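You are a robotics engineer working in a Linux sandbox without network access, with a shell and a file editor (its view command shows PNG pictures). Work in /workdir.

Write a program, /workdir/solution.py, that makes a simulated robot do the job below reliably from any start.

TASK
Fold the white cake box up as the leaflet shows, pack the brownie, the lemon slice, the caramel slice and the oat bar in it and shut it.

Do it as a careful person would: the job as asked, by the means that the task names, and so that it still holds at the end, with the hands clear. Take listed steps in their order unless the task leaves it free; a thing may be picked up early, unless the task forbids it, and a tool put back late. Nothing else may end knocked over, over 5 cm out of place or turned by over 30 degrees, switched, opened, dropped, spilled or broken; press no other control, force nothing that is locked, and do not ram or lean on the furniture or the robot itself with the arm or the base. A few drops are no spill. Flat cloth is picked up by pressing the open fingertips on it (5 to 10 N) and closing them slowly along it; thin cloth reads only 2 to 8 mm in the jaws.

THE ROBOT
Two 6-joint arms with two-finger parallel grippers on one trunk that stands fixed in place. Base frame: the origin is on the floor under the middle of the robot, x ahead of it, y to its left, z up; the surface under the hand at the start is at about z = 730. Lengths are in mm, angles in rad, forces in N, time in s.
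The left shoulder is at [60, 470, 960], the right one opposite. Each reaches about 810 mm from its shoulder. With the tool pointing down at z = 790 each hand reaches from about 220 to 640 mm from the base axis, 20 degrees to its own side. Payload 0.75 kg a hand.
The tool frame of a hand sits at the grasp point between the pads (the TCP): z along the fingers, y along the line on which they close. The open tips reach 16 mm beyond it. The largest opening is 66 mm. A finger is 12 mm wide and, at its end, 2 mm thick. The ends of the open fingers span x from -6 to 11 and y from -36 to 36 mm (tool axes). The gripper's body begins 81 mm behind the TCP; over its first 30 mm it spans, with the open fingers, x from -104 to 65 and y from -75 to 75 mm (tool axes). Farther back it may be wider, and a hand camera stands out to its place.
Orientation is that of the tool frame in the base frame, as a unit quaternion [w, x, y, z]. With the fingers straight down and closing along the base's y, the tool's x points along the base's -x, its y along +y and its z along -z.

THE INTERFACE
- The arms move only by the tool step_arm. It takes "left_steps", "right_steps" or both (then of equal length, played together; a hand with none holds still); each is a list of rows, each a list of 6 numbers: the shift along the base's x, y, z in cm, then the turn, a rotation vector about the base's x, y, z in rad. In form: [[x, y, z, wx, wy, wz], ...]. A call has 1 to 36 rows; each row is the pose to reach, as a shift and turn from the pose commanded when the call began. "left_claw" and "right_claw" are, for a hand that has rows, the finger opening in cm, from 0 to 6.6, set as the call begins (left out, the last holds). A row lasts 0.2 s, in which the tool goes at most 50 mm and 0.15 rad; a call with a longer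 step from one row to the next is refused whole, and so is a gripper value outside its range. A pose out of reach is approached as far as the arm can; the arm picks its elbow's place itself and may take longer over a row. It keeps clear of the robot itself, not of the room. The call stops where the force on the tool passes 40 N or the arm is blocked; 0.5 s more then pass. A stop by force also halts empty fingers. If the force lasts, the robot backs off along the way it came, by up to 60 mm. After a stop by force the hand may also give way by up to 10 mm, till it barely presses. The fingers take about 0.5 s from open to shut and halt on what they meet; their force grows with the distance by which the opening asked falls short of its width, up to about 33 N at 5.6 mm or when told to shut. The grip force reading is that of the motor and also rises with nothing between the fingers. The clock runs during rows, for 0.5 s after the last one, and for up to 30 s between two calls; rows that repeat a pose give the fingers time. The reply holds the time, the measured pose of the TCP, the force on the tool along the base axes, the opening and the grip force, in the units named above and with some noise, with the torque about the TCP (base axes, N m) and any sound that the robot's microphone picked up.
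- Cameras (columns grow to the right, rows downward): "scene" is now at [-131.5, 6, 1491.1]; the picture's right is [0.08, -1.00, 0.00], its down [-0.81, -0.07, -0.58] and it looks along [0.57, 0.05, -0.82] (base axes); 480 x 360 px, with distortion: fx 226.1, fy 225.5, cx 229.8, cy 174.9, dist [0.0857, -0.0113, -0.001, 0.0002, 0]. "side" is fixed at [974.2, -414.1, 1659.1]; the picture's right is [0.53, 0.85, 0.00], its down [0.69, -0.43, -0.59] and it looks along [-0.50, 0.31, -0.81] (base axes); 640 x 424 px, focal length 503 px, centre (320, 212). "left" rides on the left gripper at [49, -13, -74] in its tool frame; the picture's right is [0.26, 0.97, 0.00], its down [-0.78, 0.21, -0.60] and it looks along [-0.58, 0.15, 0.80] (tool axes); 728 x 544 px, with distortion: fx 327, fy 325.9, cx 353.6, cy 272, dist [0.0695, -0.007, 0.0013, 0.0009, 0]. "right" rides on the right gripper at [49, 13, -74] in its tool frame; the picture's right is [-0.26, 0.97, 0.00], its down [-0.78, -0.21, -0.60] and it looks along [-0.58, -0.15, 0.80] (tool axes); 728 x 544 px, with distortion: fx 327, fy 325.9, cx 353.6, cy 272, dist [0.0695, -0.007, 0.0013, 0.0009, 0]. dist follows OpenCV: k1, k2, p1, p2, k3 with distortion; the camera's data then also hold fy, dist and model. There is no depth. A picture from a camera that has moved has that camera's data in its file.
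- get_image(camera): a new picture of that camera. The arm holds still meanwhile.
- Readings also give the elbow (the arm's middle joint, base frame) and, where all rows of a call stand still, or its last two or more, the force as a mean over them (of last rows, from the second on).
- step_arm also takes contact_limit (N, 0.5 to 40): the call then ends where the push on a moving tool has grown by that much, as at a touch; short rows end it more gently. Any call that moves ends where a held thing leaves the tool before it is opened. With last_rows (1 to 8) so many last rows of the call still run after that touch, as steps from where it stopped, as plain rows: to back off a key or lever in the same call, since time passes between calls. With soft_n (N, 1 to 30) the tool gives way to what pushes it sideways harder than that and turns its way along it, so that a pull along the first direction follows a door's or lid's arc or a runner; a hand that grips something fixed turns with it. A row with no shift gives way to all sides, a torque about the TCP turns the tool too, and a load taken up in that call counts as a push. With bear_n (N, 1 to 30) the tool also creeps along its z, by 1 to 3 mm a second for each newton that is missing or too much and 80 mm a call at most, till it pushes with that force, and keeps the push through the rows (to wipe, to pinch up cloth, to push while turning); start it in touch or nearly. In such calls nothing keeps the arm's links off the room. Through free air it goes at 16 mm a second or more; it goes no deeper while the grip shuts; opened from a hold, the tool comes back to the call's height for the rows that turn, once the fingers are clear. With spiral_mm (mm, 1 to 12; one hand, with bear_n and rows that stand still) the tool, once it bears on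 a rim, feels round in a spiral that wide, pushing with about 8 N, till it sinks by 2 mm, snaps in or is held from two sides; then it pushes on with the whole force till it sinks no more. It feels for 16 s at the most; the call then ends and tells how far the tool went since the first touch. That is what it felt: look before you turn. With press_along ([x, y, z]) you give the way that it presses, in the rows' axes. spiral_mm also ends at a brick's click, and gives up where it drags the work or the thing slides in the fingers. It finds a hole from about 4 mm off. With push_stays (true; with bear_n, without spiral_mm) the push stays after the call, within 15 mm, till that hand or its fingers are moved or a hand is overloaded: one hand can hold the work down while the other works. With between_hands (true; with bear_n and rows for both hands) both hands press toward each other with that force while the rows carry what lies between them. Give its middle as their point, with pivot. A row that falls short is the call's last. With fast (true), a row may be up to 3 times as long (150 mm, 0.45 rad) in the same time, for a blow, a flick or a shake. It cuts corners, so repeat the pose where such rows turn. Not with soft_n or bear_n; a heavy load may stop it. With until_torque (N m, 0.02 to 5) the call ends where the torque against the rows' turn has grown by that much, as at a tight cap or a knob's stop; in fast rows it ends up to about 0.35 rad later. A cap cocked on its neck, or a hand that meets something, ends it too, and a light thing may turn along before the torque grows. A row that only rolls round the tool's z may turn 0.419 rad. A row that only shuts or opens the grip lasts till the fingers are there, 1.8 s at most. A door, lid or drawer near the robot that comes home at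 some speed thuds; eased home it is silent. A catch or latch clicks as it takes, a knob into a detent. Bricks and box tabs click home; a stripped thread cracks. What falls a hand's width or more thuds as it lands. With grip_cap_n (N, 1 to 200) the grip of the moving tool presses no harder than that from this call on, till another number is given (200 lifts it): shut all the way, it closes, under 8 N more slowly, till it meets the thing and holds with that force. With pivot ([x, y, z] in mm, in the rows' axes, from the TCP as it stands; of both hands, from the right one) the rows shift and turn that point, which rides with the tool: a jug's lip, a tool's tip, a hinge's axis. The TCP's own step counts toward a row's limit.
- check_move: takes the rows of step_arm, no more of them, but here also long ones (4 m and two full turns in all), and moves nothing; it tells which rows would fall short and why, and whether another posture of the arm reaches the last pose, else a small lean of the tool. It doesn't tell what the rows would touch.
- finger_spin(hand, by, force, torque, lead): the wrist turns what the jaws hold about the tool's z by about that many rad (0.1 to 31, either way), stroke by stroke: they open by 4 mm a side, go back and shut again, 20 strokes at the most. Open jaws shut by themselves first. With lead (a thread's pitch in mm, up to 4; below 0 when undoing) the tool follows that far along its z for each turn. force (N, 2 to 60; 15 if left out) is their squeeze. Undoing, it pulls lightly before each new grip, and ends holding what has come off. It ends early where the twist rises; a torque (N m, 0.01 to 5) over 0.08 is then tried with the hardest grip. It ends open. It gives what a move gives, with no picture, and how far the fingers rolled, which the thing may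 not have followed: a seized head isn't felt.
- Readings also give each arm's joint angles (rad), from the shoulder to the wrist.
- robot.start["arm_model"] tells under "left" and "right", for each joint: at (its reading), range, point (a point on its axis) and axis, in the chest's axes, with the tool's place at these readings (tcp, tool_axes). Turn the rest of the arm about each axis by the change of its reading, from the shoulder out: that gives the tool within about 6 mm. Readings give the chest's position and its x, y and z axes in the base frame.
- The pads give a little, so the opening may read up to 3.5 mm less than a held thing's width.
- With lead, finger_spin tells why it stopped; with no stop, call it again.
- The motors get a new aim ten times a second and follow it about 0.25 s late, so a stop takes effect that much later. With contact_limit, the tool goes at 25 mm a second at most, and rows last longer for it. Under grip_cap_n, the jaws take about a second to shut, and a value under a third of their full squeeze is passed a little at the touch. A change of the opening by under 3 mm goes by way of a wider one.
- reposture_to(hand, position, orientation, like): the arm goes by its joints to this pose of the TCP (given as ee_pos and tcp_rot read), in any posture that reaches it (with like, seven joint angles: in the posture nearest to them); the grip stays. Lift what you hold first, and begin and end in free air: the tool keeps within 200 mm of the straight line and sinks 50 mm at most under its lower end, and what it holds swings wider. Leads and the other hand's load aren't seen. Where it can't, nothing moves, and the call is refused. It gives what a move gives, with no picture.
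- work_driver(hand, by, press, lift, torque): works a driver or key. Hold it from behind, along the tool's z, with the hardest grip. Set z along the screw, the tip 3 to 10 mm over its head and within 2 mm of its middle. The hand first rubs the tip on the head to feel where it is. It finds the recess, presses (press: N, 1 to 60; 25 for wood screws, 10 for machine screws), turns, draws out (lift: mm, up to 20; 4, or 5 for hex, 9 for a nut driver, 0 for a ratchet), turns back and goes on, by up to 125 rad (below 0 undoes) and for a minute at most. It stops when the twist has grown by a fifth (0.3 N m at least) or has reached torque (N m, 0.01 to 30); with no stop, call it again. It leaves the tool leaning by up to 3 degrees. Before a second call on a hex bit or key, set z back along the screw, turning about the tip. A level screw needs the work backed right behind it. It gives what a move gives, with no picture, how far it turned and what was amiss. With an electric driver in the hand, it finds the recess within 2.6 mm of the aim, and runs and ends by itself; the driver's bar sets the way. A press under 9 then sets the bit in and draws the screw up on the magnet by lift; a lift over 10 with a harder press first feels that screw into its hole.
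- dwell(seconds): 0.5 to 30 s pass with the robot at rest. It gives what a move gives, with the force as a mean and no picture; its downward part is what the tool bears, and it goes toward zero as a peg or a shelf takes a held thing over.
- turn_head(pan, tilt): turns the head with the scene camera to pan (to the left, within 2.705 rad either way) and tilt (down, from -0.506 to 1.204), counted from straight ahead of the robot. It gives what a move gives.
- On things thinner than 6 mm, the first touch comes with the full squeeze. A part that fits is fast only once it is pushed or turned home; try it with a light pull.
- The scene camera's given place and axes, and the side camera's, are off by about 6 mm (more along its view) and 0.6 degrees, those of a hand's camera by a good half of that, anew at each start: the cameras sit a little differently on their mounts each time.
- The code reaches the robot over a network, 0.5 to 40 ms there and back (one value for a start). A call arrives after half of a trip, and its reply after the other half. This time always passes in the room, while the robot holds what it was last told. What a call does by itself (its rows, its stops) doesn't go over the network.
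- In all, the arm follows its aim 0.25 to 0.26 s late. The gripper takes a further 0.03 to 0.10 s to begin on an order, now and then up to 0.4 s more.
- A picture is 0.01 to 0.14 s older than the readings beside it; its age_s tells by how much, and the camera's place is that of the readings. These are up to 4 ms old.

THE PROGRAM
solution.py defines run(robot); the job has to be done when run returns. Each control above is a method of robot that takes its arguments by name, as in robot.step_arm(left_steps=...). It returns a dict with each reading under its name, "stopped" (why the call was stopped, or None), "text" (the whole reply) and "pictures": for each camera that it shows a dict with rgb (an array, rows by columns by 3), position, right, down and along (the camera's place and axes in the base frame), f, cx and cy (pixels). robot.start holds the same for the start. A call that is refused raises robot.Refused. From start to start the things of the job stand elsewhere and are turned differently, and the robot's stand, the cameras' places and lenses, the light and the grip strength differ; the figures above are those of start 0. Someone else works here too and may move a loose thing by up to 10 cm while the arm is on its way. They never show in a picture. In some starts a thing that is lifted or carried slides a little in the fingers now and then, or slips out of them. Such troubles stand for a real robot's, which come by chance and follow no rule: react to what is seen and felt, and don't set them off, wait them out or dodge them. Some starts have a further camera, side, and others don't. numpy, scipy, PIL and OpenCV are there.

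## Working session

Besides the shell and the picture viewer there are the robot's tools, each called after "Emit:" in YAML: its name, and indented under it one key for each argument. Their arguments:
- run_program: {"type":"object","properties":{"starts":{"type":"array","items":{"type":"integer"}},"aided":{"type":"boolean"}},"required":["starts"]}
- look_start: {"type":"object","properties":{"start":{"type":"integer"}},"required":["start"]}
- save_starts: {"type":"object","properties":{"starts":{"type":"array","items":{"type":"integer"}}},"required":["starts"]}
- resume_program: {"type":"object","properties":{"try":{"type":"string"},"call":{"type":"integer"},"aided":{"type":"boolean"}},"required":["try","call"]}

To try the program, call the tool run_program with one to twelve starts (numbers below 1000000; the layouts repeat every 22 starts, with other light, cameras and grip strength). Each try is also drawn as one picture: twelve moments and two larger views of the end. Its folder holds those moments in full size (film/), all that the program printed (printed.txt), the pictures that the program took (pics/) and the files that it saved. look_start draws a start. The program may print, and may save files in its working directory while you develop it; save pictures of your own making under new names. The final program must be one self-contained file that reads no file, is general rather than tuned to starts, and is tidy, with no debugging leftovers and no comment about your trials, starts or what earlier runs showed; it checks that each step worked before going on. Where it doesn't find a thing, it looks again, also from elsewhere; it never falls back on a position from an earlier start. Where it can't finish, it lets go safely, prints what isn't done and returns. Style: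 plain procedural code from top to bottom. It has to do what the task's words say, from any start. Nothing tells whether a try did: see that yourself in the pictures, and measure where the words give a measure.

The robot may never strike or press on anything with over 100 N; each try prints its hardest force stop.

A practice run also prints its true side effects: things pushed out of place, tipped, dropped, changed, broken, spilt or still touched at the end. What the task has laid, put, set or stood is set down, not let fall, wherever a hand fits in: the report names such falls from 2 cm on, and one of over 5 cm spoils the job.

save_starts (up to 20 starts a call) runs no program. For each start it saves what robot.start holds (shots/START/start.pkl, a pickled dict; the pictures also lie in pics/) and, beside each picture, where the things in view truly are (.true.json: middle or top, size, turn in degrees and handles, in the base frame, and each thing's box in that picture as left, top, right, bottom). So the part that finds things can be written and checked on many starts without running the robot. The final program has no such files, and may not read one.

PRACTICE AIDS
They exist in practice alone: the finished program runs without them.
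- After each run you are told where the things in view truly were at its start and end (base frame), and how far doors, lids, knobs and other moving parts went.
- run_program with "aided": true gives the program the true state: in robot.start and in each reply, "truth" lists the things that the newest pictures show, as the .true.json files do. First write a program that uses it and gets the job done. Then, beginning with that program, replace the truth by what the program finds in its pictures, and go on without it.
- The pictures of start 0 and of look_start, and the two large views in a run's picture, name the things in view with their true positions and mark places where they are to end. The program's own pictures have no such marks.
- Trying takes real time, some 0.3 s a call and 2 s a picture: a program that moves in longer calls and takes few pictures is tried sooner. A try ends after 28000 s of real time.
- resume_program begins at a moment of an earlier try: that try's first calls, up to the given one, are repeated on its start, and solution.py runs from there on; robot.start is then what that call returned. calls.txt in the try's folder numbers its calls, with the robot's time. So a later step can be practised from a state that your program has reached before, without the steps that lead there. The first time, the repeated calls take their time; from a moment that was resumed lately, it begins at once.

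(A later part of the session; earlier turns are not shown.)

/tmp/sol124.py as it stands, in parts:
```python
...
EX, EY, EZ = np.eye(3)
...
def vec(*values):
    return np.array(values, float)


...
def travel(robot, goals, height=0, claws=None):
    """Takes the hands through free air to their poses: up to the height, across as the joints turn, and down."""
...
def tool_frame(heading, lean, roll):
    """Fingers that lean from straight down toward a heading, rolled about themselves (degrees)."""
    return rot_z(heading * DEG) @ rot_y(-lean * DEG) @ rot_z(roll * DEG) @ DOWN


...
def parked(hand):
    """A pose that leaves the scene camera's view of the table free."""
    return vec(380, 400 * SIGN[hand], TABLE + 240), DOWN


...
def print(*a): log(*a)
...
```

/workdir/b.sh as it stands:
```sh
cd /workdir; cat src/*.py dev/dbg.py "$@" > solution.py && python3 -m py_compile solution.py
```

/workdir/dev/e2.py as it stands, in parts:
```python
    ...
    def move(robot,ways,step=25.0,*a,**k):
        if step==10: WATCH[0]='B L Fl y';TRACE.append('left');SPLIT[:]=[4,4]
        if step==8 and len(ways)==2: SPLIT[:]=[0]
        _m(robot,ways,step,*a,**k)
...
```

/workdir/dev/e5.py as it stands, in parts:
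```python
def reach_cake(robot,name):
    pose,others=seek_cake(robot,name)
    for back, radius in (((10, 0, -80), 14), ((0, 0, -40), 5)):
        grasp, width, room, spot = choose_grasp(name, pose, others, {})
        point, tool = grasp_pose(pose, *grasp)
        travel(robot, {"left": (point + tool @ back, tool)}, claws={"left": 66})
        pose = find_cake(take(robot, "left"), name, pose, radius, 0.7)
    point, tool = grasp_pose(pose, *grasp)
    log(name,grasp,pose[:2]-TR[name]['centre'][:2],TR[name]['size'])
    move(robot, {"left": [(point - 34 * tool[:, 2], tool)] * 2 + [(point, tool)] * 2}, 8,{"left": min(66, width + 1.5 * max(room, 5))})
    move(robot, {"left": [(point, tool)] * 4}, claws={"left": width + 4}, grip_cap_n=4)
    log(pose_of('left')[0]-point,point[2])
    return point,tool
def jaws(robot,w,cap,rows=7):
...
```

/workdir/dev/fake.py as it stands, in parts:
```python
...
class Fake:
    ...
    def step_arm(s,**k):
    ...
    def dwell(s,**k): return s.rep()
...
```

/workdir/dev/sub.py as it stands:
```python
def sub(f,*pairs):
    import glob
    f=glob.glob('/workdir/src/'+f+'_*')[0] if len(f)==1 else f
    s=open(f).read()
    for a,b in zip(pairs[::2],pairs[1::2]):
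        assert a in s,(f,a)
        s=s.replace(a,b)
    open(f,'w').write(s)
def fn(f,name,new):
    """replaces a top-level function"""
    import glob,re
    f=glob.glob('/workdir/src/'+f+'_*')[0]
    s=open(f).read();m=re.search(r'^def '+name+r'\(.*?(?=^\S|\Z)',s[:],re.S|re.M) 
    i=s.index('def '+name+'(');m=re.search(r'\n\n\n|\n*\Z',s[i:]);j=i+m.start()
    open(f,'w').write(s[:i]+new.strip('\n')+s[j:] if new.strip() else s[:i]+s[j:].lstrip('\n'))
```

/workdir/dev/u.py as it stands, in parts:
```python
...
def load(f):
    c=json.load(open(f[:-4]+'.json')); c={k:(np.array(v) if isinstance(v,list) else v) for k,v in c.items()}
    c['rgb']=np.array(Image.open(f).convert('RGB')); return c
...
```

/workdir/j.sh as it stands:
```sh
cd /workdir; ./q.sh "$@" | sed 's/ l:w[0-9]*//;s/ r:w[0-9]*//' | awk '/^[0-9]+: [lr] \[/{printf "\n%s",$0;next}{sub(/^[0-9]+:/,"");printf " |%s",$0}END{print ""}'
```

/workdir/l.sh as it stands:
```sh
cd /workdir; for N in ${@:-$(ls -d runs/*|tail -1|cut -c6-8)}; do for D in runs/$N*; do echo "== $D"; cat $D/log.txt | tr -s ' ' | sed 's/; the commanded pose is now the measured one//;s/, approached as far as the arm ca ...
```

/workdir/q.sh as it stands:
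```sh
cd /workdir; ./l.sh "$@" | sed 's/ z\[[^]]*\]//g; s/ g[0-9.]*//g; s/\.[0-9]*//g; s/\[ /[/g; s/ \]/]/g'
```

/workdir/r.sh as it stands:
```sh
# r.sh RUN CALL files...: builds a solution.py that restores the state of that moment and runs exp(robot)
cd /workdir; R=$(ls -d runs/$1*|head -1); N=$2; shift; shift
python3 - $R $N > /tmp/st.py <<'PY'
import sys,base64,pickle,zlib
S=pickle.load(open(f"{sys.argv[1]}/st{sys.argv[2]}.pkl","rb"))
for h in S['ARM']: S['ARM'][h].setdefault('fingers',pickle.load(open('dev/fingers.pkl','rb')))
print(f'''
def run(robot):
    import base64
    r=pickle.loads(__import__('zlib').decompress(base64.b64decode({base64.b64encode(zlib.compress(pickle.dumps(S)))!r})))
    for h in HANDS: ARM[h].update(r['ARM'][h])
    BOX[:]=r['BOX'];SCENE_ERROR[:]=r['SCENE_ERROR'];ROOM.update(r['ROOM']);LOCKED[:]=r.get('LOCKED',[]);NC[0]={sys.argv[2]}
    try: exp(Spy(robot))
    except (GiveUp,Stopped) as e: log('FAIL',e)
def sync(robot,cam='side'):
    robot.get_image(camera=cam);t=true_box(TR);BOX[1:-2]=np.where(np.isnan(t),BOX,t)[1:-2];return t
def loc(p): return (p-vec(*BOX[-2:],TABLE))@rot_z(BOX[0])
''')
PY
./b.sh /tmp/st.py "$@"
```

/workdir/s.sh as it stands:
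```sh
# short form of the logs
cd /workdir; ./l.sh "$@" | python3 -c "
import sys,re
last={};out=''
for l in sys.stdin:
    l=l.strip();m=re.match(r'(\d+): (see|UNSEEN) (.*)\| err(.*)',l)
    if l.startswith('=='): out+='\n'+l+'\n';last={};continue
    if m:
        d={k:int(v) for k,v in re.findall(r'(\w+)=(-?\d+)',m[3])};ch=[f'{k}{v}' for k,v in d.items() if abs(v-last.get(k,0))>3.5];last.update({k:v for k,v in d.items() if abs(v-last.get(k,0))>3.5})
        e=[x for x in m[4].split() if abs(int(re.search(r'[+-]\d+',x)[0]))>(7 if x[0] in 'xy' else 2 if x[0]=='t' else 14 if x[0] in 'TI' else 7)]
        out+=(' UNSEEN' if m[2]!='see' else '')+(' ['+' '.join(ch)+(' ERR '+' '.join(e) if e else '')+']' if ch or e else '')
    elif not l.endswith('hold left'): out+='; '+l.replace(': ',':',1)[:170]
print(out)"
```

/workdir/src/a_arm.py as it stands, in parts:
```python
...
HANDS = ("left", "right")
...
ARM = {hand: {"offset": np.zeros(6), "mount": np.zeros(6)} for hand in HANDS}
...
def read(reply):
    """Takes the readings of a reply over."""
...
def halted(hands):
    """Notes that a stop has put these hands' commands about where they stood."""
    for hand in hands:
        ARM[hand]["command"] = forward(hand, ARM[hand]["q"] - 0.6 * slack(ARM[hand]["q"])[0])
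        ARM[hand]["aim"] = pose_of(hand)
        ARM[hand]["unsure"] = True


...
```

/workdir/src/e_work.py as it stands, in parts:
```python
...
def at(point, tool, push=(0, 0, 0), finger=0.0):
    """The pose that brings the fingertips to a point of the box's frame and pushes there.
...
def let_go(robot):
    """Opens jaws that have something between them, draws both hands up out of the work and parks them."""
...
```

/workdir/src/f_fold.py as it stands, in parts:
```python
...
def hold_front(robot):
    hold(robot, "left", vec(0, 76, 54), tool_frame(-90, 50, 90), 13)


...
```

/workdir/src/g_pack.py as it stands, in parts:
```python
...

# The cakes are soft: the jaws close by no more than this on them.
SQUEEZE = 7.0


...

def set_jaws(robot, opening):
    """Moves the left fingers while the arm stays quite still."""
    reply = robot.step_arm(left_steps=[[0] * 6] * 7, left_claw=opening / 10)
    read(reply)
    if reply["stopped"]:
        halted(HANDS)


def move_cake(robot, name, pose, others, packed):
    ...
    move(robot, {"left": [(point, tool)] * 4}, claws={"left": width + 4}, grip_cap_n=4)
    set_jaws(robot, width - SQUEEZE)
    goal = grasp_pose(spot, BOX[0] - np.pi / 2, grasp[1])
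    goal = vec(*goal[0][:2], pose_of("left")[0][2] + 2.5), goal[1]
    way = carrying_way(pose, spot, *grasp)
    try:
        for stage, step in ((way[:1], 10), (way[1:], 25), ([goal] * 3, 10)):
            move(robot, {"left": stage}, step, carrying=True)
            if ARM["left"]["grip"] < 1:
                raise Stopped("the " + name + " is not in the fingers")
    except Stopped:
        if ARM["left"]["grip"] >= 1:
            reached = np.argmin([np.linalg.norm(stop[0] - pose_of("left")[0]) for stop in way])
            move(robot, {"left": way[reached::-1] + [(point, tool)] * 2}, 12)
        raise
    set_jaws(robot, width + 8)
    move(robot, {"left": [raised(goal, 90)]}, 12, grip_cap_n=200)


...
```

```bash
cd /workdir; python3 - <<'E'
import sys;sys.path.insert(0,'dev')
from sub import *
fn('g','set_jaws','''
def set_jaws(robot, **orders):
    """Works the left fingers while the arm stays quite still."""
    reply = robot.step_arm(left_steps=[[0] * 6] * 8, **orders)
    read(reply)
    if reply["stopped"]:
        halted(HANDS)
''')
sub('g','''# The cakes are soft: the jaws close by no more than this on them.
SQUEEZE = 7.0
''','''# The cakes are soft: the forces (N) with which the jaws meet them and hold them.
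TOUCH, GRIP = 1, 3
''','''width + 4}, grip_cap_n=4)
    set_jaws(robot, width - SQUEEZE)
''','''width + 6}, grip_cap_n=GRIP)
    set_jaws(robot, left_claw=0, grip_cap_n=TOUCH)
    set_jaws(robot, grip_cap_n=GRIP)
''','''ARM["left"]["grip"] < 1:''','''ARM["left"]["width"] < 20:''','''        if ARM["left"]["grip"] >= 1:''','''        read(robot.dwell(seconds=2))
        if ARM["left"]["width"] >= 20:''','set_jaws(robot, width + 8)','set_jaws(robot, left_claw=(width + 8) / 10)')
E
grep -n 'grip"' src/*.py; sed -i '/ARM\[hand\]\["grip"\] = /d' src/a_arm.py; ./s.sh 162 | sed 's/; [0-9]*:move_cake[a-z ]*//g' | cut -c1-2600 | tail -n 12
```

```text
src/a_arm.py:123:        ARM[hand]["grip"] = reply[hand + "_grip_force"]
== runs/162_start244
; 2:calibrate; 49:fold_walls; 49:drag_blank [x373 y-149]; 59:prise far wall [Sf8 y-153]; 69:prise far wall [Sf24]; 79:sweep far wall [Sf88 Eff-14 Ebf-9 x369]; 86:carry_box [Ebf-15 x414 y-147] [Sf92]; 97:prise near wall [Sn18 y-151]; 107:sweep near wall [Sn87 Efn-12 Ebn-13 x418]; 114:fold_ears; 114:push_ear near right [I4 Ebn87 Sf88]; 126:push_ear near left [Efn90 x423]; 138:carry_box [th4 x353]; 145:push_ear far right [Ebf86]; 157:push_ear far left [Eff90]; 169:fold_front; 170:prise inner [F-4 T4 y-157]; 181:prise inner [T10 I11 Efn86 x357 y-165]; 191:carry_box [x352 y-151]; 198:crease_front [F24 I41]; 212:carry_box [x365 y-140]; 219:lock_front; 232:heard: click, click [F89 T86 I94 Efn90]; 241:fold_lid; 243:carry_box [th0 x406 y-56]; 254:prise near wing [Wn18]; 264:sweep near wing [Wn94]; 272:prise far wing [Wf18]; 282:sweep far wing [Wf97]; 290:prise flap [Fl17]; 300:sweep flap [Fl62]; 306:fold_back; 306:carry_box [x381 y-47]; 313:raise_lid [B22 Wf89]; 326:pack; 355:STOP stopped in row 7 (left hand): the held thing left the tool [ ERR y+8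][ ERR y+9][Ebn83 ERR y+9][ ERR y+9][ ERR y+9][ ERR y+9][ ERR y+9][ ERR y+9]; 523:shut; 523:lower_lid [B93 L85 Fl71 Sn94 Ebn90 Ebf90 ERR Fl-17] [ ERR Fl-17]; 551:The box is folded, packed and shut.
== runs/162_start245
; 2:calibrate; 50:fold_walls; 50:drag_blank [th-7 x376 y-147]; 56:drag_blank; 63:drag_blank [th-3 x381]; 74:prise far wall [x377 y-154]; 84:prise far wall [Sf7]; 94:prise far wall [I4 Sf24]; 104:sweep far wall [th-9 F-4 Sf84 Eff6 x364 ERR Eff+17 Ebf+13]; 110:carry_box [th0 Ebf-10 x383 y-149] [F0 Sf95 Ebf-6 ERR Eff+16]; 120:carry_box [Sf87 Ebf-10 x416]; 131:prise near wall [Sn18 ERR Eff+15]; 141:sweep near wall [Sn87 Efn-12 Ebn-11 ERR Eff+15]; 148:fold_ears; 148:push_ear near right [Ebn88 Eff2 x422]; 160:push_ear near left [Efn93 x428]; 172:carry_box [th4 x354]; 179:push_ear far right [Eff-8 Ebf85]; 191:push_ear far left [Eff89 y-153]; 203:fold_front; 204:prise inner; 209:STOP stopped in row 25 (right hand): the held thing left the tool [T4 I8 y-159]; 230:prise inner [T9 Efn89 y-169]; 240:carry_box [y-151]; 247:crease_front [F23 I39]; 261:carry_box [x367 y-140]; 268:lock_front; 281:heard: click, click [F88 T86 I94]; 290:fold_lid; 292:carry_box [th0 x407 y-56]; 303:prise near wing [Wn10]; 313:prise near wing [Wn29]; 323:sweep near wing [Wn96] [B-4 L4 Wf12 ERR Wf+12]; 331:prise far wing; 341:prise far wing [B0 Wf26]; 351:sweep far wing [Wf100 y-60]; 359:prise flap [Fl19]; 369:sweep flap [Fl62]; 375:fold_back; 375:carry_box [L0 x383 y-49]; 382:raise_lid [B24 Wn90 Wf89]; 395:pack; 440:STOP stopped in row 7 (left hand): the held thing left the tool; 475:shut; 475:lower_lid [B92 L85 Fl70 Sn92 Ebf90 ERR Fl-19] [L90 y-45 ERR Fl-19]; 503:The box is folded, packed and shut.
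== runs/162_start246
; 2:calibrate; 51:fold_walls; 51:drag_blank [th4 x392 y-148 ERR x+8]; 57:drag_blank [x385 ERR x+8] [ ERR x+8]; 67:prise far wall [Sf5]; 77:prise far wall [Sf21]; 87:sweep far wall [th-1 Sf88 Eff-10 Ebf-11 x376 ERR x+8]; 94:carry_box [x417 ERR x+8] [ ERR x+8]; 105:prise near wall [Sn18 ERR x+8]; 115:sweep near wall [Sn88 Efn-13 Ebn-13 ERR x+8]; 122:fold_ears; 122:push_ear near right [Ebn86 x424]; 134:push_ear near left [Efn88 ERR x+8]; 146:carry_box [th4 x355 ERR x+8]; 153:push_ear far right [Ebf85 ERR x+8]; 165:push_ear far left [Eff89 x360]; 177:fold_front; 178:prise inner [T5 I7 y-156]; 189:prise inner [I13 x364 y-166]; 199:carry_box [x354 y-151 ERR x+8]; 206:crease_front [F25 I42]; 220:carry_box [x366 y-137 ERR x+8]; 227:lock_front; 240:heard: click, click [F89 T86 I94]; 249:fold_lid; 251:carry_box [th0 x408 y-56 ERR x+8] [Ebn82 ERR x+8]; 262:prise near wing [Wn20 ERR x+8]; 272:sweep near wing [Wn95 ERR x+8] [ ERR x+9]; 280:prise far wing [Ebf81 Wf13 ERR x+8]; 290:prise far wing [Wf27]; 300:sweep far wing [Wf100]; 308:prise flap [Fl18]; 318:sweep flap [Fl63]; 324:fold_back; 324:carry_box [x382 y-46]; 331:raise_lid [B25 Wn91 Wf89]; 344:pack [Ebf85]; 373:STOP stopped in row 7 (left hand): the held thing left the tool; 424:shut; 424:lower_lid [B87 L91 Ebn90 Sf95 Ebf90 ERR Fl-23 x+8] [B83 L96 y-42 ERR Fl-23]; 452:The box is folded, packed and shut.
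== runs/162_start247
; 2:calibrate; 49:fold_walls; 49:drag_blank [th-6 x381 y-143]; 55:drag_blank [th-2 y-147]; 66:prise far wall [Sf19 y-151]; 76:sweep far wall [Sf91 Eff-13 Ebf-4 ERR Ebf+9]; 83:carry_box [Ebf-13 x417 y-146]; 94:prise near wall [Sn17]; 104:sweep near wall [Sn88 Efn-13 Ebn-13]; 111:fold_ears; 111:push_ear near right [Ebn87 x426]; 123:carry_box [x420]; 130:push_ear near left [Efn89 x424]; 142:carry_box [th4 x354 y-150]; 149:push_ear far right [Ebf88]; 161:push_ear far left [Eff90 x360]; 173:fold_front; 174:prise inner [T5 I7 y-159]; 185:prise inner [I15 y-168]; 195:carry_box [x353 y-151]; 202:crease_front [F25 T9 I40]; 216:carry_box [x367 y-137]; 223:lock_front; 239:heard: click, click [F88 T86 I94]; 245:fold_lid; 247:carry_box [th0 x410 y-53]; 258:prise near wing [Wn20]; 268:sweep near wing [Wn95 x414]; 276:prise far wing; 281:STOP stopped in row 8 (left hand): the force on the tool passed its limit at 40 N (the readings are from after the stop); the commanded pose is now the mea; 299:prise far wing [Wf25 y-57]; 309:sweep far wing [Wf99]; 317:prise flap [Fl19]; 327:sweep flap [Fl63]; 333:fold_back; 333:carry_box [x381 y-46]; 340:raise_lid [B26 Wn91 Wf89]; 353:pack [Ebn83][y-42]; 422:shut; 422:lower_lid [B92 L85 Fl70 Sn93 Ebn90 ERR L-8 Fl-18] [B88 L93 ERR Fl-18]; 450:The box is folded, packed and shut.
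== runs/162_start248
; 2:calibrate; 48:fold_walls; 48:drag_blank [x380 y-157]; 58:prise far wall [Sf6]; 68:prise far wall [Sf23 x375 y-161]; 78:sweep far wall [th-6 Sf87 Eff-12 Ebf-12 x369]; 85:carry_box [th0 x414 y-148]; 96:prise near wall [Sf91]; 106:prise near wall [Sn18]; 116:sweep near wall [Sn87 Efn-11 Ebn-11]; 123:fold_ears; 123:push_ear near right [Ebn88]; 135:push_ear near left [Efn90 Sf87]; 147:carry_box [x352]; 154:push_ear far right [Ebf87]; 166:push_ear far left [th4 Eff89]; 178:fold_front; 179:prise inner [T5 I4 Efn86 y-159]; 190:prise inner [T10 I9 y-167]; 200:carry_box [y-150]; 207:crease_front [F24 I40]; 221:carry_box [x364 y-139]; 228:lock_front; 241:heard: click, click [F88 T86 I94 Efn90]; 250:fold_lid; 252:carry_box [th0 x405 y-53] [Wn4]; 263:prise near wing [Wn9]; 273:prise near wing [Wn27]; 283:sweep near wing [Wn96 Sf91]; 291:prise far wing [Wf7]; 301:prise far wing [L4 Wf24]; 311:sweep far wing [Wf103 y-57]; 319:prise flap [Fl19]; 329:sweep flap [Fl62]; 335:fold_back; 335:carry_box [x380 y-47]; 342:raise_lid [B23 L-1 Wn90 Wf89]; 355:pack; 431:shut; 431:lower_lid [B92 L85 Fl72 Sn93 ERR Fl-16] [L92 ERR Fl-16]; 459:The box is folded, packed and shut.
== runs/162_start249
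; 2:calibrate; 50:fold_walls; 50:drag_blank [th4 x386 y-149]; 60:prise far wall [Sf4]; 70:prise far wall [Sf22 x381]; 80:sweep far wall [th0 Sf88 Eff-14 Ebf-14]; 87:carry_box [x417]; 98:prise near wall [Sn17]; 108:sweep near wall [Sn88 Efn-14 Ebn-14]; 115:fold_ears; 115:push_ear near right [Efn-10 Ebn87 x425 y-145]; 127:push_ear near left [Efn89]; 139:carry_box [th4 x352 y-151]; 146:push_ear far right [Ebf87]; 158:push_ear far left [Eff88]; 170:fold_front; 171:prise inner [I10 y-164]; 181:crease_front [F24 T5 I44]; 195:carry_box [x365 y-139]; 202:lock_front; 211:STOP stopped in row 1 (left hand): the held thing left the tool; 212:STOP stopped in row 3 (left hand): the held thing left the tool; 217:heard: click, click [F88 T86 I94]; 240:fold_lid; 242:carry_box [th0 x407 y-55]; 253:prise near wing [Wn17]; 263:sweep near wing [Wn95 x411] [Wf9 ERR Wf+9]; 271:prise far wing [Ebf83 Wf14]; 281:sweep far wing [Wf98 x406 y-59]; 289:prise flap [Fl18]; 299:sweep flap [Fl63]; 305:fold_back; 305:carry_box [x382 y-50]; 312:raise_lid [B25 Wn90 Ebf87 Wf90]; 325:pack [y-46][Ebn83]; 377:cake err brownie [ 1.3 -6.4 -18.1] 100; 393:cake err brownie [ 5.6 4.3 -89. ] 100; 393:shut; 393:lower_lid [B91 L86 Fl68 Ebn89 ERR L-8 Fl-19] [B87 L93 Sn93 ERR Fl-19]; 421:The box is folded, packed and shut.
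```

```bash
cd /workdir; sed -n '/^def tabs_clicked/,/^def raise_lid/p' src/f_fold.py; python3 - <<'E'
import pickle,glob
for d in sorted(glob.glob('runs/162*')+glob.glob('runs/150*')):
    R=pickle.load(open(d+'/rec.pkl','rb'))
    T=[(r['n'],r['truth']['white cake box wall top']['now']) for r in R if 'white cake box wall top' in r['truth']]
    T=[t for n,t in T if t>70];print(d[-3:],T[:2],T[len(T)//2],T[-1],end=' | ')
E
```

```text
def tabs_clicked():
    return " ".join(SOUNDS).count("click") >= 2


def lock_front(robot):
    """Doubles the front wall over and pinches it with the left hand; the right presses its tabs into the slots."""
    def press(height, force=0):
        return at((84, 82, height), tool_frame(120, 10, 0), -force * EZ)

    pinch = at((-56, 83.2, 15), slanted(20, 0, EY), -5 * EZ)
    hold_base(robot)
    roll_front(robot)
    move(robot, {"left": [pinch] * 5}, claws={"left": 0}, grip_cap_n=200)
    travel(robot, {"right": press(66)}, 80, {"right": 14})
    move(robot, {"right": [press(56, force) for force in (0, 10, 10, 18, 18)]}, 3)
    move(robot, {"left": [pinch] * 5}, claws={"left": 0}, grip_cap_n=5)
    for force in range(22, 41, 3):
        move(robot, {"right": [press(55, force)] * 4})
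        felt = ARM["right"]["force"][2]
        if felt > 35 or force > 27 and (felt > 32 or tabs_clicked()):
            break
    move(robot, {"left": [pinch] * 8}, claws={"left": 66}, grip_cap_n=200)
    move(robot, {"left": [at(point, slanted(20, 0, EY)) for point in ((-56, 83, 15), (-76, 83, 70), (-100, 130, 110))]}, 15)
    rise(robot, 100, ["right"])


def fold_front(robot):
    """Raises the front wall and rolls it over until both tabs have clicked into their slots."""
    moved = {"front": (0, 96), "top": (0, 96), "inner": (0, 130)}
    SOUNDS.clear()
    for turn in range(20):
        if angle("front") + angle("top") + angle("inner") < 12:
            bring_box(robot, vec(352, lane(), 4 * DEG), 15)
            travel(robot, {"left": aside()})
            attempt(robot, prise, "inner", -15, turn)
            look(robot, "right", at((-40, 150, 90), slanted(0, 14, EY)), {"inner": (0, 40)})
            continue
        if angle("front") < 12 or angle("top") + angle("inner") < 35:
            bring_box(robot, vec(352, max(lane(), -160), 4 * DEG), 15)
            attempt(robot, crease_front)
        else:
            bring_box(robot, vec(365, -138, 3 * DEG), 12)
            attempt(robot, lock_front)
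        if tabs_clicked():
            expect({"front": 89.5, "top": 86, "inner": 93.5, "near front ear": 90, "far front ear": 90})
            LOCKED.extend(family(["top", "near front ear", "far front ear"]))
            moved = {"front": (40, 90)}
        travel(robot, {"right": at((60, -150, 100), slanted(0, 25, EY))}, 100)
        look(robot, "left", at((-60, 135, 125), slanted(0, -18, EY)), moved)
        if LOCKED and angle("front") > 80:
            expect({"front": 89.5})
            LOCKED.append(INDEX["front"])
            return
    raise GiveUp("the front wall's tabs are not locked")


def raise_lid(robot):
233 [92.6, 92.6] 92.0 91.8 | 234 [81.2, 81.2] 81.8 81.6 | 235 [92.3, 92.3] 91.9 91.8 | 239 [90.6, 90.6] 90.1 90.0 | 240 [86.4, 86.4] 86.0 86.1 | 241 [90.8, 90.7] 90.1 90.0 | 242 [89.1, 89.1] 88.7 88.5 | 243 [89.8, 89.8] 89.3 89.1 | 244 [90.1, 90.1] 89.8 89.4 | 245 [88.6, 88.6] 88.2 88.5 | 246 [93.2, 93.2] 92.8 92.7 | 247 [91.7, 91.6] 91.0 90.8 | 248 [83.6, 83.6] 83.1 83.0 | 249 [80.8, 80.8] 80.8 80.5 | 
```

```bash
cd /workdir; cat > /tmp/x.py <<'E'
def exp(robot):
    travel(robot, {hand: parked(hand) for hand in HANDS}, 130)
    hold_front(robot)
    WATCH[0]='F T I y';TRACE.append('left')
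    for x in (0,-56,56):
      move(robot,{'left':[ARM['left']['aim'][:2],at(vec(x, 76, 62), tool_frame(-90, 50, 90))]},10)
      for f in (13,20,26,31):
        move(robot,{'left':[at(vec(x, 76, 54), tool_frame(-90, 50, 90), -f*EZ)]*4})
    let_go(robot)
E
./r.sh 162_start249 240 /tmp/x.py
```

```text
(no output)
```

Emit:
resume_program:
  try: "162_start249"
  call: 240
  aided: true

```text
start 249: the program ran to its end; ended at 712 s after 55 calls; force stops 0; side effects: none; picture: runs/168_start249/film.png
truly, at the start (base frame, mm): white cake box middle [398.0, -101.0, 731.0], turned -169.0 degrees; brownie middle [562.0, 240.0, 746.0], turned 106.0 degrees; white cake box inside top [398.0, -103.0, 733.0], turned -169.0 degrees; lemon slice middle [494.0, 217.0, 744.0], turned 101.0 degrees; caramel slice middle [424.0, 198.0, 745.0], turned 99.0 degrees; oat bar middle [352.0, 189.0, 745.0], turned 105.0 degrees; small steel tray middle [458.0, 211.0, 735.0], turned 103.0 degrees; white cake box inner wall middle [364.0, 65.0, 731.0], turned to -0.0 degrees (shut 90.0, open 0.0); chimney biscuit middle [518.0, 428.0, 766.0], turned -90.0 degrees; white cake box wall top middle [370.0, 37.0, 731.0], turned to -0.0 degrees (shut 90.0, open 0.0); forked tree biscuit middle [566.0, 428.0, 776.0], turned -90.0 degrees; white cake box right side middle [273.0, -126.0, 731.0], turned to 0.0 degrees (shut 90.0, open 0.0); white cake box front wall middle [375.0, 9.0, 731.0], turned to -0.0 degrees (shut 90.0, open 0.0); white cake box left front ear middle [500.0, 35.0, 731.0], turned to -0.0 degrees (shut 90.0, open 0.0); white cake box right front ear middle [251.0, -16.0, 731.0], turned to -0.0 degrees (shut 90.0, open 0.0); white cake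 box back wall middle [420.0, -211.0, 731.0], turned to -0.0 degrees (shut 90.0, open 0.0)
truly, at the end (base frame, mm): white cake box middle [368.0, -138.0, 731.0], turned -176.0 degrees; brownie middle [562.0, 240.0, 746.0], turned 106.0 degrees; white cake box inside top [368.0, -140.0, 733.0], turned -176.0 degrees; lemon slice middle [494.0, 217.0, 744.0], turned 101.0 degrees; caramel slice middle [424.0, 198.0, 745.0], turned 99.0 degrees; oat bar middle [352.0, 189.0, 745.0], turned 105.0 degrees; chimney biscuit middle [518.0, 428.0, 766.0], turned -90.0 degrees; white cake box lid middle [382.0, -357.0, 731.0], turned to -0.0 degrees (shut 90.0, open 0.0); white cake box lid flap middle [388.0, -459.0, 732.0], turned to 0.0 degrees (shut 90.0, open 0.0); white cake box right lid wing middle [265.0, -367.0, 732.0], turned to 0.2 degrees (shut 90.0, open 0.0); white cake box left lid wing middle [499.0, -353.0, 732.0], turned to 0.1 degrees (shut 90.0, open 0.0); forked tree biscuit middle [566.0, 428.0, 776.0], turned -90.0 degrees; fence biscuit middle [518.0, 513.0, 760.0], turned -90.0 degrees; white cake box back wall middle [375.0, -250.0, 731.0], turned to -0.0 degrees (shut 90.0, open 0.0); white cake box right back ear middle [301.0, -228.0, 757.0], turned to 86.0 degrees (shut 90.0, open 0.0); white cake box left back ear middle [446.0, -219.0, 757.0], turned to 85.6 degrees (shut 90.0, open 0.0)
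truly, parts that move: white cake box inner wall turns from 90 (shut) to 0 (open) degrees: -0 at the start, -0 to 136.3 on the way, 86.4 at the end; white cake box wall top turns from 90 (shut) to 0 (open) degrees: -0 at the start, -0.5 to 94.1 on the way, 92.8 at the end; white cake box right side turns from 90 (shut) to 0 (open) degrees: 0 at the start, 0 to 148.9 on the way, 89.8 at the end; white cake box front wall turns from 90 (shut) to 0 (open) degrees: -0 at the start, -0.1 to 90.6 on the way, 89.5 at the end; white cake box left front ear turns from 90 (shut) to 0 (open) degrees: -0 at the start, -33.5 to 148.2 on the way, 89.6 at the end; white cake box right front ear turns from 90 (shut) to 0 (open) degrees: -0 at the start, -30.5 to 150.5 on the way, 89.6 at the end; white cake box back wall turns from 90 (shut) to 0 (open) degrees: -0 at the start, -0.9 to 0.8 on the way, -0 at the end; white cake box lid flap turns from 90 (shut) to 0 (open) degrees: 0 at the start, 0 to 0.1 on the way, 0 at the end
```

```bash
cd /workdir; ./j.sh | head -19 | cut -c1-170
```

```text
 |== runs/168_start249
244: l [362 -64 59] w0 F[4 -5 -6] | F90 T81 I98 y-138
246: l [360 -62 54] w0 F[-3 6 21] | F91 T81 I98 y-137
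248: l [361 -63 53] w0 F[-5 10 26] | F91 T90 I90 y-137
250: l [361 -63 52] w0 F[-5 7 32] | F90 T94 I86 y-137
252: l [361 -63 52] w0 F[-2 3 38] | F90 T94 I86 y-137
254: l [306 -66 60] w0 F[3 -5 -5] | F90 T92 I87 y-137
256: l [307 -66 53] w0 F[-4 8 19] | F91 T92 I87 y-138
258: l [307 -66 53] w0 F[-2 5 23] | F90 T93 I87 y-138
260: l [307 -66 53] w0 F[0 0 30] | F90 T94 I86 y-138
262: l [307 -66 53] w0 F[-0 1 36] | F90 T94 I86 y-138
264: l [417 -61 62] w0 F[-6 7 2] | F90 T92 I87 y-138
266: l [417 -61 53] w0 F[-6 6 19] | F90 T93 I87 y-138
268: l [417 -61 53] w0 F[1 -3 23] | F90 T94 I87 y-138
270: l [417 -61 52] w0 F[4 -6 28] | F90 T94 I87 y-138
272: l [417 -61 52] w0 F[7 -8 31] | F90 T94 I86 y-138
274: l [417 -60 53] w0 F[-2 2 4] | F90 T93 I86 y-138
276: l [419 -61 53] w0 F[-5 5 1] | F90 T93 I86 y-138
278: l [415 -22 98] w0 F[6 -6 -4] | F90 T93 I86 y-138
```

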